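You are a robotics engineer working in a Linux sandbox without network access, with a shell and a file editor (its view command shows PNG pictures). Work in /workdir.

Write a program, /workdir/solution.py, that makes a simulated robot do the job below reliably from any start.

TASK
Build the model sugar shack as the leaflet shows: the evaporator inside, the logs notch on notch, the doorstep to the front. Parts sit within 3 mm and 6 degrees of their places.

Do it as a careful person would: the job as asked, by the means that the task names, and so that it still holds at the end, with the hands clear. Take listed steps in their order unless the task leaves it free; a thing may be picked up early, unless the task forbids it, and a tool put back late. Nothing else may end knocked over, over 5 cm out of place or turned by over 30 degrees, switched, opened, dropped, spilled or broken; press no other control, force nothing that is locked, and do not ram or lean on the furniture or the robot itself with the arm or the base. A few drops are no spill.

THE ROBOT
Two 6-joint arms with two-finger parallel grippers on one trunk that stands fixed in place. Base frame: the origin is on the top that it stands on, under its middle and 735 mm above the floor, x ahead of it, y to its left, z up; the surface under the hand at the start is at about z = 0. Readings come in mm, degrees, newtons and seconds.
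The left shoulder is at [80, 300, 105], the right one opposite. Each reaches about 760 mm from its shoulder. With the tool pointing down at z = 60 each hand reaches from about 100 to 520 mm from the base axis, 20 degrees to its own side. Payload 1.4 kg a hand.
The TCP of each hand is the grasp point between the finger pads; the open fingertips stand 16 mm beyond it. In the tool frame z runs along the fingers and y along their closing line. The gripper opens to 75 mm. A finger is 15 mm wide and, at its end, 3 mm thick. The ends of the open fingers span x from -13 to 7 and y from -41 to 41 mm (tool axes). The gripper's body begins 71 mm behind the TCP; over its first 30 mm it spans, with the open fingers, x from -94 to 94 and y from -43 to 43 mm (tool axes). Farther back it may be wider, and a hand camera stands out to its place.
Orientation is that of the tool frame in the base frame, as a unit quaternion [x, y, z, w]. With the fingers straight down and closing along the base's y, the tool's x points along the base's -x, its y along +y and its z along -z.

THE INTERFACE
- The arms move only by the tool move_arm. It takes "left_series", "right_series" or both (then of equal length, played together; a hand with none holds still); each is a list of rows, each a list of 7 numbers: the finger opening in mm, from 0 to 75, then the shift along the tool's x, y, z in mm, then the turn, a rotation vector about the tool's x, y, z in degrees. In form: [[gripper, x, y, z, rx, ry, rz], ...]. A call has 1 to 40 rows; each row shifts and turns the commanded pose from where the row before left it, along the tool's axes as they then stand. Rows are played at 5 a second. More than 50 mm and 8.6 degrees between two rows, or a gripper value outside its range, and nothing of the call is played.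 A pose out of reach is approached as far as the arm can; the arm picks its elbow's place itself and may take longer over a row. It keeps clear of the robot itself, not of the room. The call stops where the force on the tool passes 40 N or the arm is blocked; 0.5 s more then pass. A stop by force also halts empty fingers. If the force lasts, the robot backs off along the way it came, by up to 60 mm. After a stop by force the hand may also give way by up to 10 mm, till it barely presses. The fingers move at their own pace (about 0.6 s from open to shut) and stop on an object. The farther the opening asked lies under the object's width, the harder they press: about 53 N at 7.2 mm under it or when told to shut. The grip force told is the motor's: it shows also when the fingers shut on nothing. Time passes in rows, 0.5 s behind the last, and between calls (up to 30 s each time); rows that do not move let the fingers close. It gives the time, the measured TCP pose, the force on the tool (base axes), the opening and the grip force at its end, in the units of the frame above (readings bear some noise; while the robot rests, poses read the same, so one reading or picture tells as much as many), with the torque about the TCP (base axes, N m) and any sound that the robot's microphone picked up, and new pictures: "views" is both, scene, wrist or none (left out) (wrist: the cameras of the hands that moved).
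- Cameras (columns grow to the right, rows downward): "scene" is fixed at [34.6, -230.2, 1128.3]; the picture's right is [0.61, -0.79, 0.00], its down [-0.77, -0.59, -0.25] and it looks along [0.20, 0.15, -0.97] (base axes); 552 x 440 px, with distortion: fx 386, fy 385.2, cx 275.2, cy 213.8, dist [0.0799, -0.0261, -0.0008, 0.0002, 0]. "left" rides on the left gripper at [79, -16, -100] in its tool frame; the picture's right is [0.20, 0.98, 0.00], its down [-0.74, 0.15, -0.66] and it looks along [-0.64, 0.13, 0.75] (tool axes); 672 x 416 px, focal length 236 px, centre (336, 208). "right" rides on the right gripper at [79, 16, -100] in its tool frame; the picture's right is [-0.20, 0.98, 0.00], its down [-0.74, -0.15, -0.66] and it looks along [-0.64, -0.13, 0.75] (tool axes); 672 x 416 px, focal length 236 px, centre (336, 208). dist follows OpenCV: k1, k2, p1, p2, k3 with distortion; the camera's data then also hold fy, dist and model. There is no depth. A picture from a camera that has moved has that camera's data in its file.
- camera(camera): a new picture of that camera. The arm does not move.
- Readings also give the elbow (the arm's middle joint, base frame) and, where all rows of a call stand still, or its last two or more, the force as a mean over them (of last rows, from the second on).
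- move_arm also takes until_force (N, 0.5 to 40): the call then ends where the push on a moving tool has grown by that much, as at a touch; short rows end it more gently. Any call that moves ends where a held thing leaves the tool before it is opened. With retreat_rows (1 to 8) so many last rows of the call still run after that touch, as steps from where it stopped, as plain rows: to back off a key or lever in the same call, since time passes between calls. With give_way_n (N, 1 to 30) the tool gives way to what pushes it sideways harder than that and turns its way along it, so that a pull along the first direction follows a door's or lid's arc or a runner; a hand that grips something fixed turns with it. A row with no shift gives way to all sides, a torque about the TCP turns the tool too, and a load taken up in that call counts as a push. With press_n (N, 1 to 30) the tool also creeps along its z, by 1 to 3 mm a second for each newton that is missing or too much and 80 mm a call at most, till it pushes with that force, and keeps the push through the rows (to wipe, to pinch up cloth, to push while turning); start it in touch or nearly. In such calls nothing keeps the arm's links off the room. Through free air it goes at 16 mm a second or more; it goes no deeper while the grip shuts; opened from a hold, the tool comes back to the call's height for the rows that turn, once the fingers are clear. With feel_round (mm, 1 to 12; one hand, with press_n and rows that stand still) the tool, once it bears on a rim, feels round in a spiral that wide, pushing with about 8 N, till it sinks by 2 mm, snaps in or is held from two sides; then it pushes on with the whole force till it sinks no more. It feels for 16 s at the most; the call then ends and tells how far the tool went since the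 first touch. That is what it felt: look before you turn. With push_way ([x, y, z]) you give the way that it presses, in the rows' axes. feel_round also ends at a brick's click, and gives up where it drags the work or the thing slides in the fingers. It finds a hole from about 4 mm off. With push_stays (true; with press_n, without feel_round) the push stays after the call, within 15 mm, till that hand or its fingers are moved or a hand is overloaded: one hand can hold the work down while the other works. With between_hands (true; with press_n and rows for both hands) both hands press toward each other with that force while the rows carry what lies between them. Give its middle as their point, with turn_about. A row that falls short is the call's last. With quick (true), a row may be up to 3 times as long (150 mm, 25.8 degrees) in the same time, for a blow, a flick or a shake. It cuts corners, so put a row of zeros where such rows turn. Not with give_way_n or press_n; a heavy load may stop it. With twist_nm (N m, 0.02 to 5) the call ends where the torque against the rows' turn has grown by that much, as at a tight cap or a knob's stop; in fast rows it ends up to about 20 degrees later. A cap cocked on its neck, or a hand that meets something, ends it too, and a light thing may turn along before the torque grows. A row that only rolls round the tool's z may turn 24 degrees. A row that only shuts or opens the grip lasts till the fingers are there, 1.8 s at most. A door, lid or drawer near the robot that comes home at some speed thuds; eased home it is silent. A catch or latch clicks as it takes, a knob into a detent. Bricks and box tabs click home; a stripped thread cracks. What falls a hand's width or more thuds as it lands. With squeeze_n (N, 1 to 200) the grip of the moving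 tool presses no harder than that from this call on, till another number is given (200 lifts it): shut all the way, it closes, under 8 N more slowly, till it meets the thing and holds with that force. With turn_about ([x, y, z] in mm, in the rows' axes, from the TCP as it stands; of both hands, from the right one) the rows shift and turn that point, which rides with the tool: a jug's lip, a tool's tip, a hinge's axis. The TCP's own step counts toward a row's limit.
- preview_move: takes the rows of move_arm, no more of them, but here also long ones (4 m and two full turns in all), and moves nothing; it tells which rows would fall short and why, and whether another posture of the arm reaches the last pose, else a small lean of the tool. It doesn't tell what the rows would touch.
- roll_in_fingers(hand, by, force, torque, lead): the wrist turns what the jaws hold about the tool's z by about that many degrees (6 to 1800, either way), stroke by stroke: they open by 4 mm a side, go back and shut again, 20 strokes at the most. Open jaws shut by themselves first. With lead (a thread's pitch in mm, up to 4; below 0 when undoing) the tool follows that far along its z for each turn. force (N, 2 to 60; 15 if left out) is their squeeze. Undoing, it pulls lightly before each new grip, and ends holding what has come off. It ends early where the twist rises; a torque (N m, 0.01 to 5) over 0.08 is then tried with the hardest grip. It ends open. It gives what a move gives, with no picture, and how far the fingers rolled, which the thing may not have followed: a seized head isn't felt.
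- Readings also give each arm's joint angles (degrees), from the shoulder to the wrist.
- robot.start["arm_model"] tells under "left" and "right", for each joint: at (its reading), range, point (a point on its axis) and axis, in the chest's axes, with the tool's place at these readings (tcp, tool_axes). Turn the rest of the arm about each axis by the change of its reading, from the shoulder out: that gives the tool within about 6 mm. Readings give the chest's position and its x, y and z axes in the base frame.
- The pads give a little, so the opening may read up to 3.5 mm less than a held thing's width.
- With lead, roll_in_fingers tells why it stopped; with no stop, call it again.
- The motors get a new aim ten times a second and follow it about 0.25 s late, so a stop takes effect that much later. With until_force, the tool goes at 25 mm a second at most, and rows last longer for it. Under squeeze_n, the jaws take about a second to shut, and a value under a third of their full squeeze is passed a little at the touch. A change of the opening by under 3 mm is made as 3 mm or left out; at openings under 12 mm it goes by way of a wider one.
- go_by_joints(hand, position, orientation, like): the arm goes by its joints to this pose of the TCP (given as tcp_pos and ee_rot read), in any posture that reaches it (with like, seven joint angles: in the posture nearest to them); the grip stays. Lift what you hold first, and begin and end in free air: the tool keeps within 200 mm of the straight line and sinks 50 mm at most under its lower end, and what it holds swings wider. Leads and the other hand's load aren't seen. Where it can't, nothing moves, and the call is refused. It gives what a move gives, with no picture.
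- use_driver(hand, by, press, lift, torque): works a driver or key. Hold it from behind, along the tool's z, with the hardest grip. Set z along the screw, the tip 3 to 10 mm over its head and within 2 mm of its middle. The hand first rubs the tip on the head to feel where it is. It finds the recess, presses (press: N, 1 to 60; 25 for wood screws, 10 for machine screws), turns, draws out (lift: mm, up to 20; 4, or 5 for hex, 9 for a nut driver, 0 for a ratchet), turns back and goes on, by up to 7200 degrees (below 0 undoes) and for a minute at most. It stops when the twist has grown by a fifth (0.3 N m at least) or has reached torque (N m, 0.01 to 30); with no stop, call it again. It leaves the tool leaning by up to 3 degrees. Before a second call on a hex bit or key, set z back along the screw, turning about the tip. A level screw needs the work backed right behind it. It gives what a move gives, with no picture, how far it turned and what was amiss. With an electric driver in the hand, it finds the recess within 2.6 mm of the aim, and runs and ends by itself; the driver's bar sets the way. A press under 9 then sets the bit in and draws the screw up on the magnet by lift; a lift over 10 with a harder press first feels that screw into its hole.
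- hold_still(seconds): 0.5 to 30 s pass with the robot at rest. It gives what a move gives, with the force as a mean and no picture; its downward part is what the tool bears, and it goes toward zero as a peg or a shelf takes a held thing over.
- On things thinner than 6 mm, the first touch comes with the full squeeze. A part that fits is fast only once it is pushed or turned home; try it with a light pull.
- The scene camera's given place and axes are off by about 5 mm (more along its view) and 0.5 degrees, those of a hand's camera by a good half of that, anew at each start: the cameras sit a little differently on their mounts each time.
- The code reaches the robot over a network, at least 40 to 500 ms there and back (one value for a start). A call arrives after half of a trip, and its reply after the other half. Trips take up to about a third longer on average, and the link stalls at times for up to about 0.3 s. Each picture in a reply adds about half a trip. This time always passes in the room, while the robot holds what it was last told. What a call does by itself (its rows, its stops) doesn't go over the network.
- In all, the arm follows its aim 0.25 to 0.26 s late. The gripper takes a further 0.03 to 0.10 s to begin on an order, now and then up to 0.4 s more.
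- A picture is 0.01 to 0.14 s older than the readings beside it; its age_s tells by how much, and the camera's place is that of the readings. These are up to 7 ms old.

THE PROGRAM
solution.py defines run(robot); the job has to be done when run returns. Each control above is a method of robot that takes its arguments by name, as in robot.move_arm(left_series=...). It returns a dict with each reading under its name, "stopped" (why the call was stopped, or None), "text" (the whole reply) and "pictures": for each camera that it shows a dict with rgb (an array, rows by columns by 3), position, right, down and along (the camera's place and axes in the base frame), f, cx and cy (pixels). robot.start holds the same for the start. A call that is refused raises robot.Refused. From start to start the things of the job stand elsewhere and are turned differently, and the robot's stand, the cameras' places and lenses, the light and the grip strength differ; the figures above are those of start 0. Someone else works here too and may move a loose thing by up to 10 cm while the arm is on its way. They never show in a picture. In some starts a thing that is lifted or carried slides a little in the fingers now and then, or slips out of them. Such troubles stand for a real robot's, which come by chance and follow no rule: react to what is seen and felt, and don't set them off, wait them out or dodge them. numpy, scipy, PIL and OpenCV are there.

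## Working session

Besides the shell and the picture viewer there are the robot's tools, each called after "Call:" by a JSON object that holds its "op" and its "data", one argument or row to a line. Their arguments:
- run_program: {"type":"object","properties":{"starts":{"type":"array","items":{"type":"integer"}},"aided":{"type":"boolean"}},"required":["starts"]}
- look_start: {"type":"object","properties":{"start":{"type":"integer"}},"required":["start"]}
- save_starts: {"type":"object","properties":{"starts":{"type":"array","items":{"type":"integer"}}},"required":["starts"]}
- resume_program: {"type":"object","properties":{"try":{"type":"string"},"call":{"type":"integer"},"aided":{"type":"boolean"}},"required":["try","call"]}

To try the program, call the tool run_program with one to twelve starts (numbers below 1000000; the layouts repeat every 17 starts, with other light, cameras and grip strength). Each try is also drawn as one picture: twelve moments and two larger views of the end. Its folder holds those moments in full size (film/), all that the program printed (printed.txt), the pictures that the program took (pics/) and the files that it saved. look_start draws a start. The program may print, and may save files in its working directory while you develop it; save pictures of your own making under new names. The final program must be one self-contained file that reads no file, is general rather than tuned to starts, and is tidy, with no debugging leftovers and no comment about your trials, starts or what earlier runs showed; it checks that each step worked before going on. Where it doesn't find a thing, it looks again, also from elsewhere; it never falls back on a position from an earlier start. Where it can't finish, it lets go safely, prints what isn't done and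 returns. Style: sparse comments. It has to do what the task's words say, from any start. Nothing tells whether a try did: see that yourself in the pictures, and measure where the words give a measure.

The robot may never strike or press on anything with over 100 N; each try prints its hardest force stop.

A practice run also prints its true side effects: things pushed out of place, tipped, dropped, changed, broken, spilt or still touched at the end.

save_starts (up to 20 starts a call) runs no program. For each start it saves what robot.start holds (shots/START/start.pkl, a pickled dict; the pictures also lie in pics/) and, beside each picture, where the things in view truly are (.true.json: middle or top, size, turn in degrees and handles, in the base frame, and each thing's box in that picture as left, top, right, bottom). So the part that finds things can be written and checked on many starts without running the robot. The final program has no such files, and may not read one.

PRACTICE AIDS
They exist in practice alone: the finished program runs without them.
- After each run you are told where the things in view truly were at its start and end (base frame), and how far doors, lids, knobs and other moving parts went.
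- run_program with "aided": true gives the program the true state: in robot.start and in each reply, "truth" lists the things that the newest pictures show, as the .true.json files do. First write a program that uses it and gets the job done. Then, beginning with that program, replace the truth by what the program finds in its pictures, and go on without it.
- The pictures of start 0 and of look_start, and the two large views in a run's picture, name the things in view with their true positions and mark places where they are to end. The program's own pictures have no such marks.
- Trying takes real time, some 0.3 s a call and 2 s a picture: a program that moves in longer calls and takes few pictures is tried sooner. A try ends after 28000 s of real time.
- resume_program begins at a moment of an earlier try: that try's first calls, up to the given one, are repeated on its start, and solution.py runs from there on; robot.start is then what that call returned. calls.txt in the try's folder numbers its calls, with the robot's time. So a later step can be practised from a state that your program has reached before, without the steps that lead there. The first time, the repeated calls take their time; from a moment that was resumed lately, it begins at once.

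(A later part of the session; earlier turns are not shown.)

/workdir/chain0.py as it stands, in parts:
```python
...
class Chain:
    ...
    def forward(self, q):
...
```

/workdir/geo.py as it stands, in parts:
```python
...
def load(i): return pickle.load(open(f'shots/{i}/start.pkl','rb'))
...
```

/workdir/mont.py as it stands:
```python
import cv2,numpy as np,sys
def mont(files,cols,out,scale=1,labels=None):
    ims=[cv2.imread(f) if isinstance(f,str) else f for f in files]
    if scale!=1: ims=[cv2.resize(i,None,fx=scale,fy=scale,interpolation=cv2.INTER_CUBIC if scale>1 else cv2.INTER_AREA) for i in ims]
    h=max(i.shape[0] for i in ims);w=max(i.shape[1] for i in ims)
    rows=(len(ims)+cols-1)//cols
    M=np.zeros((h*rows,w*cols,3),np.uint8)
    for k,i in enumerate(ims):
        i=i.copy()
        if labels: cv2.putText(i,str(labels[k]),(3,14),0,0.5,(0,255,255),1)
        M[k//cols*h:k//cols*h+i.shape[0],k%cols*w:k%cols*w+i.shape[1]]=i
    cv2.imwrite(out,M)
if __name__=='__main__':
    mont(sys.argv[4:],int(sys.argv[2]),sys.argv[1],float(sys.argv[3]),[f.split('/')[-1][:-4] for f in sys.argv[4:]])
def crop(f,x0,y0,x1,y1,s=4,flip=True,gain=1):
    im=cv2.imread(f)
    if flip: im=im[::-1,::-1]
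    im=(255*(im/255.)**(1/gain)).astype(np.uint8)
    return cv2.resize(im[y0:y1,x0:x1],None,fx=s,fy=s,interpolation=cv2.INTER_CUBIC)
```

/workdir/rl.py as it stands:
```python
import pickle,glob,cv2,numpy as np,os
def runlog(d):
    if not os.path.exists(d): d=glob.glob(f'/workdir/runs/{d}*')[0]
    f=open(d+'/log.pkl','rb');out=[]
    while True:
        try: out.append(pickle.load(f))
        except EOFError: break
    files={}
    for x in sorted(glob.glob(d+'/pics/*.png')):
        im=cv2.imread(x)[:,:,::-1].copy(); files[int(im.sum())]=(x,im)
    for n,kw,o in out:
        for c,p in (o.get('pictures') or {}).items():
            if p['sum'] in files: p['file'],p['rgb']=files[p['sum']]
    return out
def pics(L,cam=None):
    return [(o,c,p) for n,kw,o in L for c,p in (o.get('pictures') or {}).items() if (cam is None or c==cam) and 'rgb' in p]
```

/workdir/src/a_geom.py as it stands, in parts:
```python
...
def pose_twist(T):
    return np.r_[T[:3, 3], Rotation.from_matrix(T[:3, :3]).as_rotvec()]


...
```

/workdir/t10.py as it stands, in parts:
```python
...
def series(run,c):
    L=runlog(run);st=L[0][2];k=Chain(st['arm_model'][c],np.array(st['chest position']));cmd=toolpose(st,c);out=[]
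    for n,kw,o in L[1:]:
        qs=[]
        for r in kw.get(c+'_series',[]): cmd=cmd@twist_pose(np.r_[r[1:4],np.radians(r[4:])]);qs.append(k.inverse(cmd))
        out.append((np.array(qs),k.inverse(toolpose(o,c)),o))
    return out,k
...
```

View /workdir/start0/pics/000_scene.png

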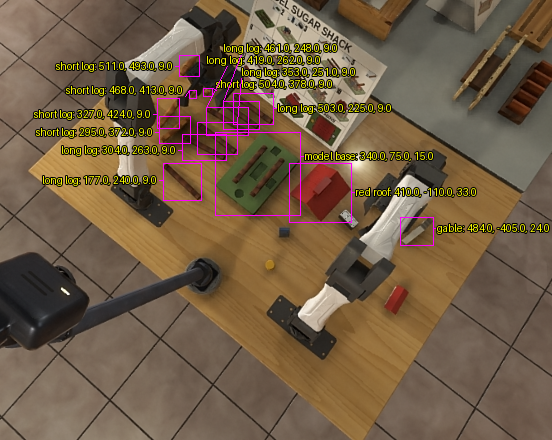

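```bash
cd /workdir && ls shots/0 shots/0/pics runs/006_start5 runs/006_start5/pics | head -120; cat shots/0/pics/*scene*.true.json | head -c 3000; python3 -c "
import pickle
d=pickle.load(open('shots/0/start.pkl','rb'));print(d.keys());print(d['arm_model']);print(d['text'])"
```

```text
runs/006_start5:
calls.txt
film
film.png
log.pkl
pics
printed.txt
solution.py

runs/006_start5/pics:
000_left.json
000_left.png
000_right.json
000_right.png
000_scene.json
000_scene.png
007_right.json
007_right.png
011_right.json
011_right.png
015_right.json
015_right.png
021_right.json
021_right.png
025_right.json
025_right.png
029_right.json
029_right.png
034_right.json
034_right.png
038_right.json
038_right.png
042_right.json
042_right.png
048_right.json
048_right.png
051_right.json
051_right.png
056_right.json
056_right.png
061_right.json
061_right.png
066_right.json
066_right.png
071_right.json
071_right.png
075_right.json
075_right.png
080_right.json
080_right.png
083_right.json
083_right.png
090_right.json
090_right.png
094_right.json
094_right.png
099_right.json
099_right.png
102_right.json
102_right.png
107_right.json
107_right.png
111_right.json
111_right.png
119_right.json
119_right.png
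120_left.json
120_left.png
122_right.json
122_right.png
124_left.json
124_left.png
126_right.json
126_right.png
127_left.json
127_left.png
129_right.json
129_right.png
130_left.json
130_left.png
132_right.json
132_right.png
134_left.json
134_left.png
136_right.json
136_right.png
137_left.json
137_left.png
139_right.json
139_right.png
140_left.json
140_left.png
148_left.json
148_left.png
151_left.json
151_left.png
156_left.json
156_left.png
159_left.json
159_left.png
164_left.json
164_left.png
168_left.json
168_left.png
172_left.json
172_left.png
176_left.json
176_left.png
180_left.json
180_left.png
184_left.json
184_left.png
188_left.json
188_left.png
191_left.json
191_left.png
196_left.json
196_left.png
199_left.json
199_left.png
{"time_s": 0.0, "things": [{"name": "model base", "centre": [340.0, 75.0, 15.0], "size": [224.0, 148.0, 31.0], "yaw": -1.0, "tilt": 0, "foot_top_z": [0.0, 31.0], "box": [215, 132, 300, 215]}, {"name": "short log", "centre": [295.0, 372.0, 9.0], "size": [110.0, 18.0, 18.0], "yaw": -8.0, "tilt": 0, "foot_top_z": [0.0, 18.0], "box": [159, 116, 190, 143]}, {"name": "short log", "centre": [504.0, 378.0, 9.0], "size": [110.0, 18.0, 18.0], "yaw": 0.0, "tilt": 0, "foot_top_z": [0.0, 18.0], "box": [203, 88, 212, 96]}, {"name": "long log", "centre": [177.0, 240.0, 9.0], "size": [150.0, 18.0, 18.0], "yaw": -96.0, "tilt": 0, "foot_top_z": [0.0, 18.0], "box": [163, 163, 201, 200]}, {"name": "long log", "centre": [304.0, 263.0, 9.0], "size": [150.0, 18.0, 18.0], "yaw": 99.0, "tilt": 0, "foot_top_z": [0.0, 18.0], "box": [182, 134, 226, 160]}, {"name": "short log", "centre": [327.0, 424.0, 9.0], "size": [110.0, 18.0, 18.0], "yaw": 5.0, "tilt": 0, "foot_top_z": [0.0, 18.0], "box": [157, 98, 179, 128]}, {"name": "short log", "centre": [468.0, 413.0, 9.0], "size":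 [110.0, 18.0, 18.0], "yaw": 1.0, "tilt": 0, "foot_top_z": [0.0, 18.0], "box": [189, 90, 196, 98]}, {"name": "long log", "centre": [353.0, 251.0, 9.0], "size": [150.0, 18.0, 18.0], "yaw": -91.0, "tilt": 0, "foot_top_z": [0.0, 18.0], "box": [197, 122, 237, 154]}, {"name": "long log", "centre": [419.0, 262.0, 9.0], "size": [150.0, 18.0, 18.0], "yaw": -85.0, "tilt": 0, "foot_top_z": [0.0, 18.0], "box": [206, 107, 248, 135]}, {"name": "short log", "centre": [268.0, 489.0, 9.0], "size": [110.0, 18.0, 18.0], "yaw": 1.0, "tilt": 0, "foot_top_z": [0.0, 18.0]}, {"name": "short log", "centre": [511.0, 493.0, 9.0], "size": [110.0, 18.0, 18.0], "yaw": 8.0, "tilt": 0, "foot_top_z": [0.0, 18.0], "box": [179, 55, 199, 76]}, {"name": "long log", "centre": [461.0, 248.0, 9.0], "size": [150.0, 18.0, 18.0], "yaw": -90.0, "tilt": 0, "foot_top_z": [0.0, 18.0], "box": [223, 101, 259, 129]}, {"name": "long log", "centre": [503.0, 225.0, 9.0], "size": [150.0, 18.0, 18.0], "yaw": -90.0, "tilt": 0, "foot_top_z": [0.0, 18.0], "box": [233, 93, 273, 124]}, {"name": "gable", "centre": [489.0, -298.0, 24.0], "size": [18.0, 110.0, 49.0], "yaw": -165.0, "tilt": 0, "foot_top_z": [0.0, 49.0]}, {"name": "gable", "centre": [484.0, -405.0, 24.0], "size": [18.0, 110.0, 49.0], "yaw": 77.0, "tilt": 0, "foot_top_z": [0.0, 49.0], "box": [400, 217, 433, 245]}, {"name": "red roof", "centre": [410.0, -110.0, 33.0], "size": [138.0, 128.0, 66.0], "yaw": -5.0, "tilt": 0, "foot_top_z": [0.0, 66.0], "box": [289, 163, 351, 222]}]}dict_keys(['stopped', 'text', 'time_s', 'left_tcp_pos', 'left_ee_rot', 'left_force', 'left_wrist_torque', 'left_opening', 'left_grasp_force', 'left_joint angles', 'left_elbow', 'right_tcp_pos', 'right_ee_rot', 'right_force', 'right_wrist_torque', 'right_opening', 'right_grasp_force', 'right_joint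 angles', 'right_elbow', 'chest position', 'chest axes', 'pictures', 'arm_model'])
{'left': {'at': [0.48, 24.89, 0.0, 73.8, 81.72, 89.73, 0.6], 'range': [[-148.0, 173.0], [-88.0, 118.0], [0.0, 0.0], [2.0, 175.0], [-88.0, 88.0], [2.0, 178.0], [-118.0, 118.0]], 'point': [[60.0, 300.0, -40.9], [80.0, 299.8, 0.0], [80.0, 299.8, 0.0], [191.1, 298.9, 239.5], [442.3, 296.8, 261.8], [481.3, 296.5, 187.5], [441.5, 296.7, 152.5]], 'axis': [[0.0, 0.0, -1.0], [0.0083, 1.0, 0.0], [0.0, 0.0, 0.0], [0.0083, 1.0, 0.0], [0.0083, 1.0, 0.0], [0.9999, -0.0083, -0.0072], [0.0072, 0.0047, 1.0]], 'slides': [False, False, False, False, False, False, False], 'tcp': [396.6, 295.9, 21.8], 'tool_axes': [[-1.0, -0.0021, 0.0072], [-0.0021, 1.0, -0.0047], [-0.0072, -0.0047, -1.0]]}, 'right': {'at': [0.47, 25.2, 0.0, 73.69, 81.7, 89.57, 0.58], 'range': [[-148.0, 173.0], [-88.0, 118.0], [0.0, 0.0], [2.0, 175.0], [-88.0, 88.0], [2.0, 178.0], [-118.0, 118.0]], 'point': [[60.0, -300.0, -40.9], [80.0, -299.8, 0.0], [80.0, -299.8, 0.0], [192.4, -298.9, 238.9], [443.7, -296.8, 260.3], [482.5, -296.5, 185.9], [442.6, -296.6, 151.0]], 'axis': [[0.0, 0.0, 1.0], [-0.0082, 1.0, 0.0], [0.0, 0.0, 0.0], [-0.0082, 1.0, 0.0], [-0.0082, 1.0, 0.0], [-0.9999, -0.0082, 0.0104], [-0.0104, 0.0075, -0.9999]], 'slides': [False, False, False, False, False, False, False], 'tcp': [397.2, -295.5, 20.5], 'tool_axes': [[-0.9999, 0.0018, 0.0105], [0.0019, 1.0, 0.0074], [-0.0104, 0.0075, -0.9999]]}}
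time_s: 0.0
left_tcp_pos: [396.7, 296.0, 126.9]
left_ee_rot: [-0.001, 1.0, -0.003, -0.004]
left_force: [-0.4, -0.8, 0.4]
left_wrist_torque: [-0.01, -0.02, 0.03]
left_opening: 75.0
left_grasp_force: 0.1
left_joint angles: [0.5, 24.9, 0.0, 73.8, 81.7, 89.7, 0.6]
left_elbow: [191.1, 299.3, 345.1]
right_tcp_pos: [397.2, -295.4, 125.5]
right_ee_rot: [0.001, 1.0, 0.003, -0.005]
right_force: [0.6, 0.3, -1.0]
right_wrist_torque: [0.03, 0.02, 0.0]
right_opening: 75.0
right_grasp_force: 0.1
right_joint angles: [0.5, 25.2, 0.0, 73.7, 81.7, 89.6, 0.6]
right_elbow: [191.9, -299.1, 344.0]
chest position: [0.1, -0.0, 105.1]
chest axes: [[1.0, 0.0, 0.0], [0.0, 1.0, 0.0], [0.0, 0.0, 1.0]]
```

```bash
cd /workdir && python3 - <<'E'
import cv2,glob
from mont import *
fs=['000_left','000_right','007_right','025_right','048_right','066_right','148_left','164_left','184_left']
ims=[cv2.imread(f'runs/006_start5/pics/{f}.png')[::-1,::-1].copy() for f in fs]
mont(ims,3,'view/f.png',1,fs)
ims=[cv2.imread(f'shots/{i}/pics/000_scene.png') for i in range(17)]
print(glob.glob('shots/3/pics/*'))
E
```

```text
['shots/3/pics/000_scene.png', 'shots/3/pics/000_left.json', 'shots/3/pics/000_left.png', 'shots/3/pics/000_scene.json', 'shots/3/pics/000_scene.true.json', 'shots/3/pics/000_right.true.json', 'shots/3/pics/000_right.png', 'shots/3/pics/000_left.true.json', 'shots/3/pics/000_right.json']
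```

View /workdir/view/f.png

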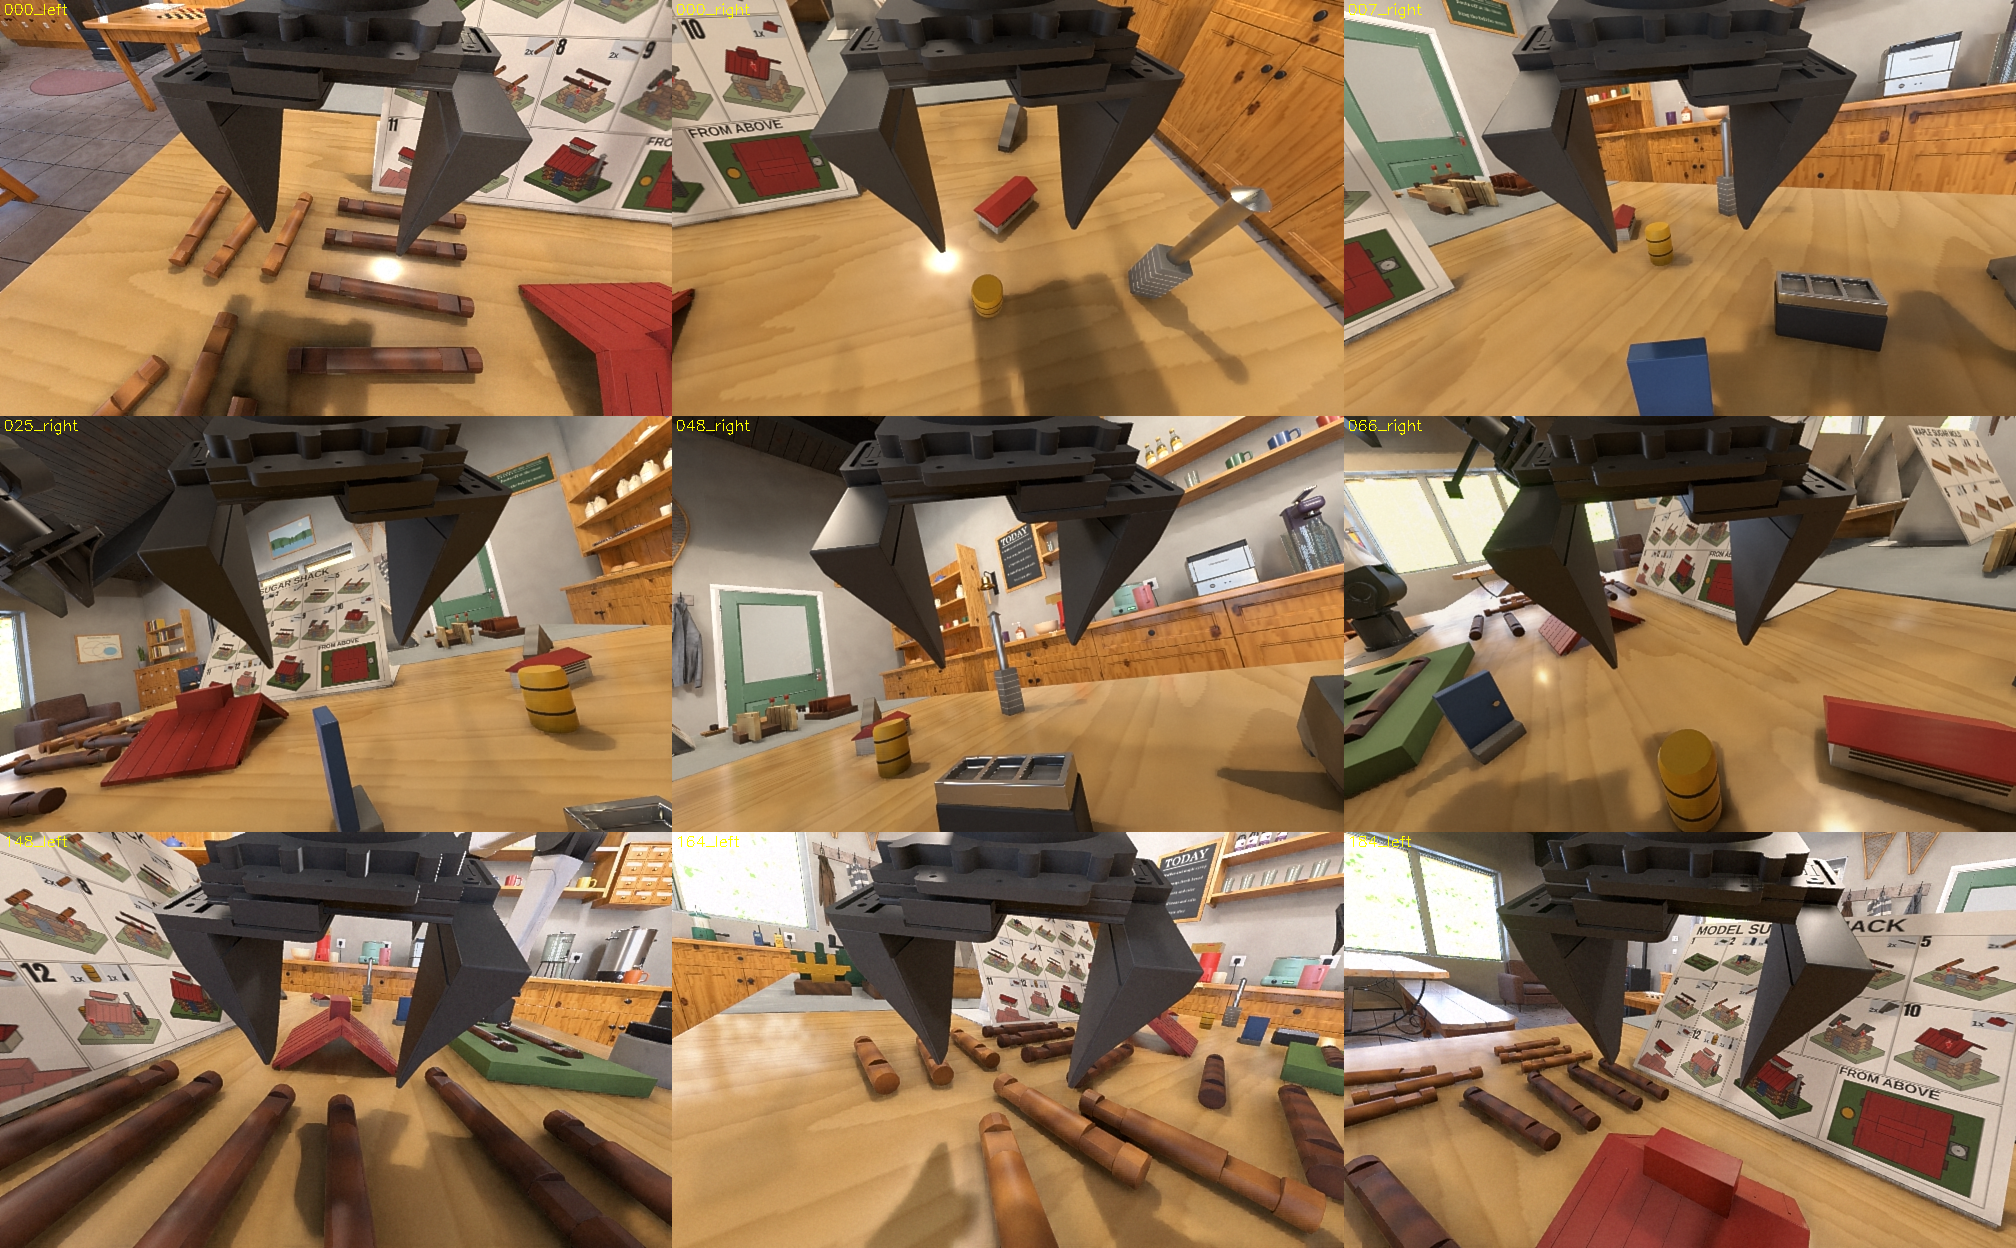

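```bash
cd /workdir && cat > t12.py <<'E'
from t10 import *
def jac(k,q):
    T=k.forward(q);return np.array([pose_twist(inv(T)@k.forward(q+.01*e))/.01 for e in np.eye(6)]).T*57.2958,T
for run,c in (('007_start5','left'),('007_start5','right'),('007_start3','left'),('007_start10','right'),('006','right')):
    try: S,k=series(run,c)
    except Exception as e: print(e);continue
    D=[];TA=[]
    for qs,q,o in S:
        if len(qs)==0: continue
        J,T=jac(k,q);R=T[:3,:3]
        tau=J.T@np.r_[R.T@o[c+'_force']/1000,R.T@o[c+'_wrist_torque']]
        D.append(qs[-1]-q);TA.append(tau)
    D=np.array(D);TA=np.array(TA)
    print(run,c,len(D))
    for j in range(6):
        A=np.c_[TA[:,j],np.ones(len(D))];x=np.linalg.lstsq(A,D[:,j],rcond=None)[0];y=np.linalg.lstsq(np.c_[D[:,j],np.ones(len(D))],TA[:,j],rcond=None)[0]
        print('  j',j+1,'lag=',x,'sd',D[:,j].std().round(2),'res',(D[:,j]-A@x).std().round(3),'tau sd',TA[:,j].std().round(2),'inv slope',(1/y[0]).round(2))
E
python3 t12.py; python3 - <<'E'
import cv2
from mont import *
mont([f'/workdir/shots/{i}/pics/000_scene.png' for i in range(1,17)],4,'/workdir/view/f.png',.9,list(range(1,17)))
E
```

```text
007_start5 left 94
  j 1 lag= [-0.33  0.02] sd 0.28 res 0.26 tau sd 0.35 inv slope -2.06
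  j 2 lag= [ 0.34 -0.27] sd 0.54 res 0.49 tau sd 0.7 inv slope 1.77
  j 3 lag= [-0.23  0.2 ] sd 0.55 res 0.447 tau sd 1.36 inv slope -0.7
  j 4 lag= [ 0.06 -0.24] sd 0.41 res 0.404 tau sd 1.1 inv slope 2.2
  j 5 lag= [ 0.26 -0.04] sd 0.36 res 0.355 tau sd 0.13 inv slope 26.63
  j 6 lag= [0.27 0.09] sd 0.34 res 0.342 tau sd 0.12 inv slope 31.8
007_start5 right 94
  j 1 lag= [-0.45  0.15] sd 0.25 res 0.194 tau sd 0.36 inv slope -1.11
  j 2 lag= [ 0.13 -0.07] sd 0.36 res 0.354 tau sd 0.39 inv slope 6.48
  j 3 lag= [-0.37 -0.17] sd 0.46 res 0.273 tau sd 0.99 inv slope -0.57
  j 4 lag= [-0.13  0.02] sd 0.42 res 0.414 tau sd 0.57 inv slope -4.16
  j 5 lag= [-0.52  0.07] sd 0.35 res 0.334 tau sd 0.17 inv slope -7.64
  j 6 lag= [-1.05  0.13] sd 0.38 res 0.359 tau sd 0.11 inv slope -11.76
007_start3 left 94
  j 1 lag= [-0.13  0.11] sd 0.25 res 0.242 tau sd 0.37 inv slope -3.57
  j 2 lag= [0.25 0.13] sd 0.52 res 0.474 tau sd 0.85 inv slope 1.48
  j 3 lag= [-0.15 -0.28] sd 0.48 res 0.409 tau sd 1.65 inv slope -0.56
  j 4 lag= [-0.    0.02] sd 0.31 res 0.306 tau sd 1.31 inv slope -17.54
  j 5 lag= [0.2  0.06] sd 0.41 res 0.411 tau sd 0.16 inv slope 35.56
  j 6 lag= [0.74 0.04] sd 0.3 res 0.28 tau sd 0.13 inv slope 7.16
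007_start10 right 94
  j 1 lag= [-0.45  0.14] sd 0.24 res 0.179 tau sd 0.34 inv slope -1.08
  j 2 lag= [ 0.08 -0.06] sd 0.32 res 0.32 tau sd 0.38 inv slope 9.6
  j 3 lag= [-0.38 -0.04] sd 0.48 res 0.335 tau sd 0.89 inv slope -0.75
  j 4 lag= [-0.07  0.05] sd 0.47 res 0.472 tau sd 0.52 inv slope -11.18
  j 5 lag= [0.54 0.14] sd 0.33 res 0.322 tau sd 0.13 inv slope 11.89
  j 6 lag= [-1.75  0.02] sd 0.31 res 0.271 tau sd 0.09 inv slope -6.77
'right_tcp_pos'
```

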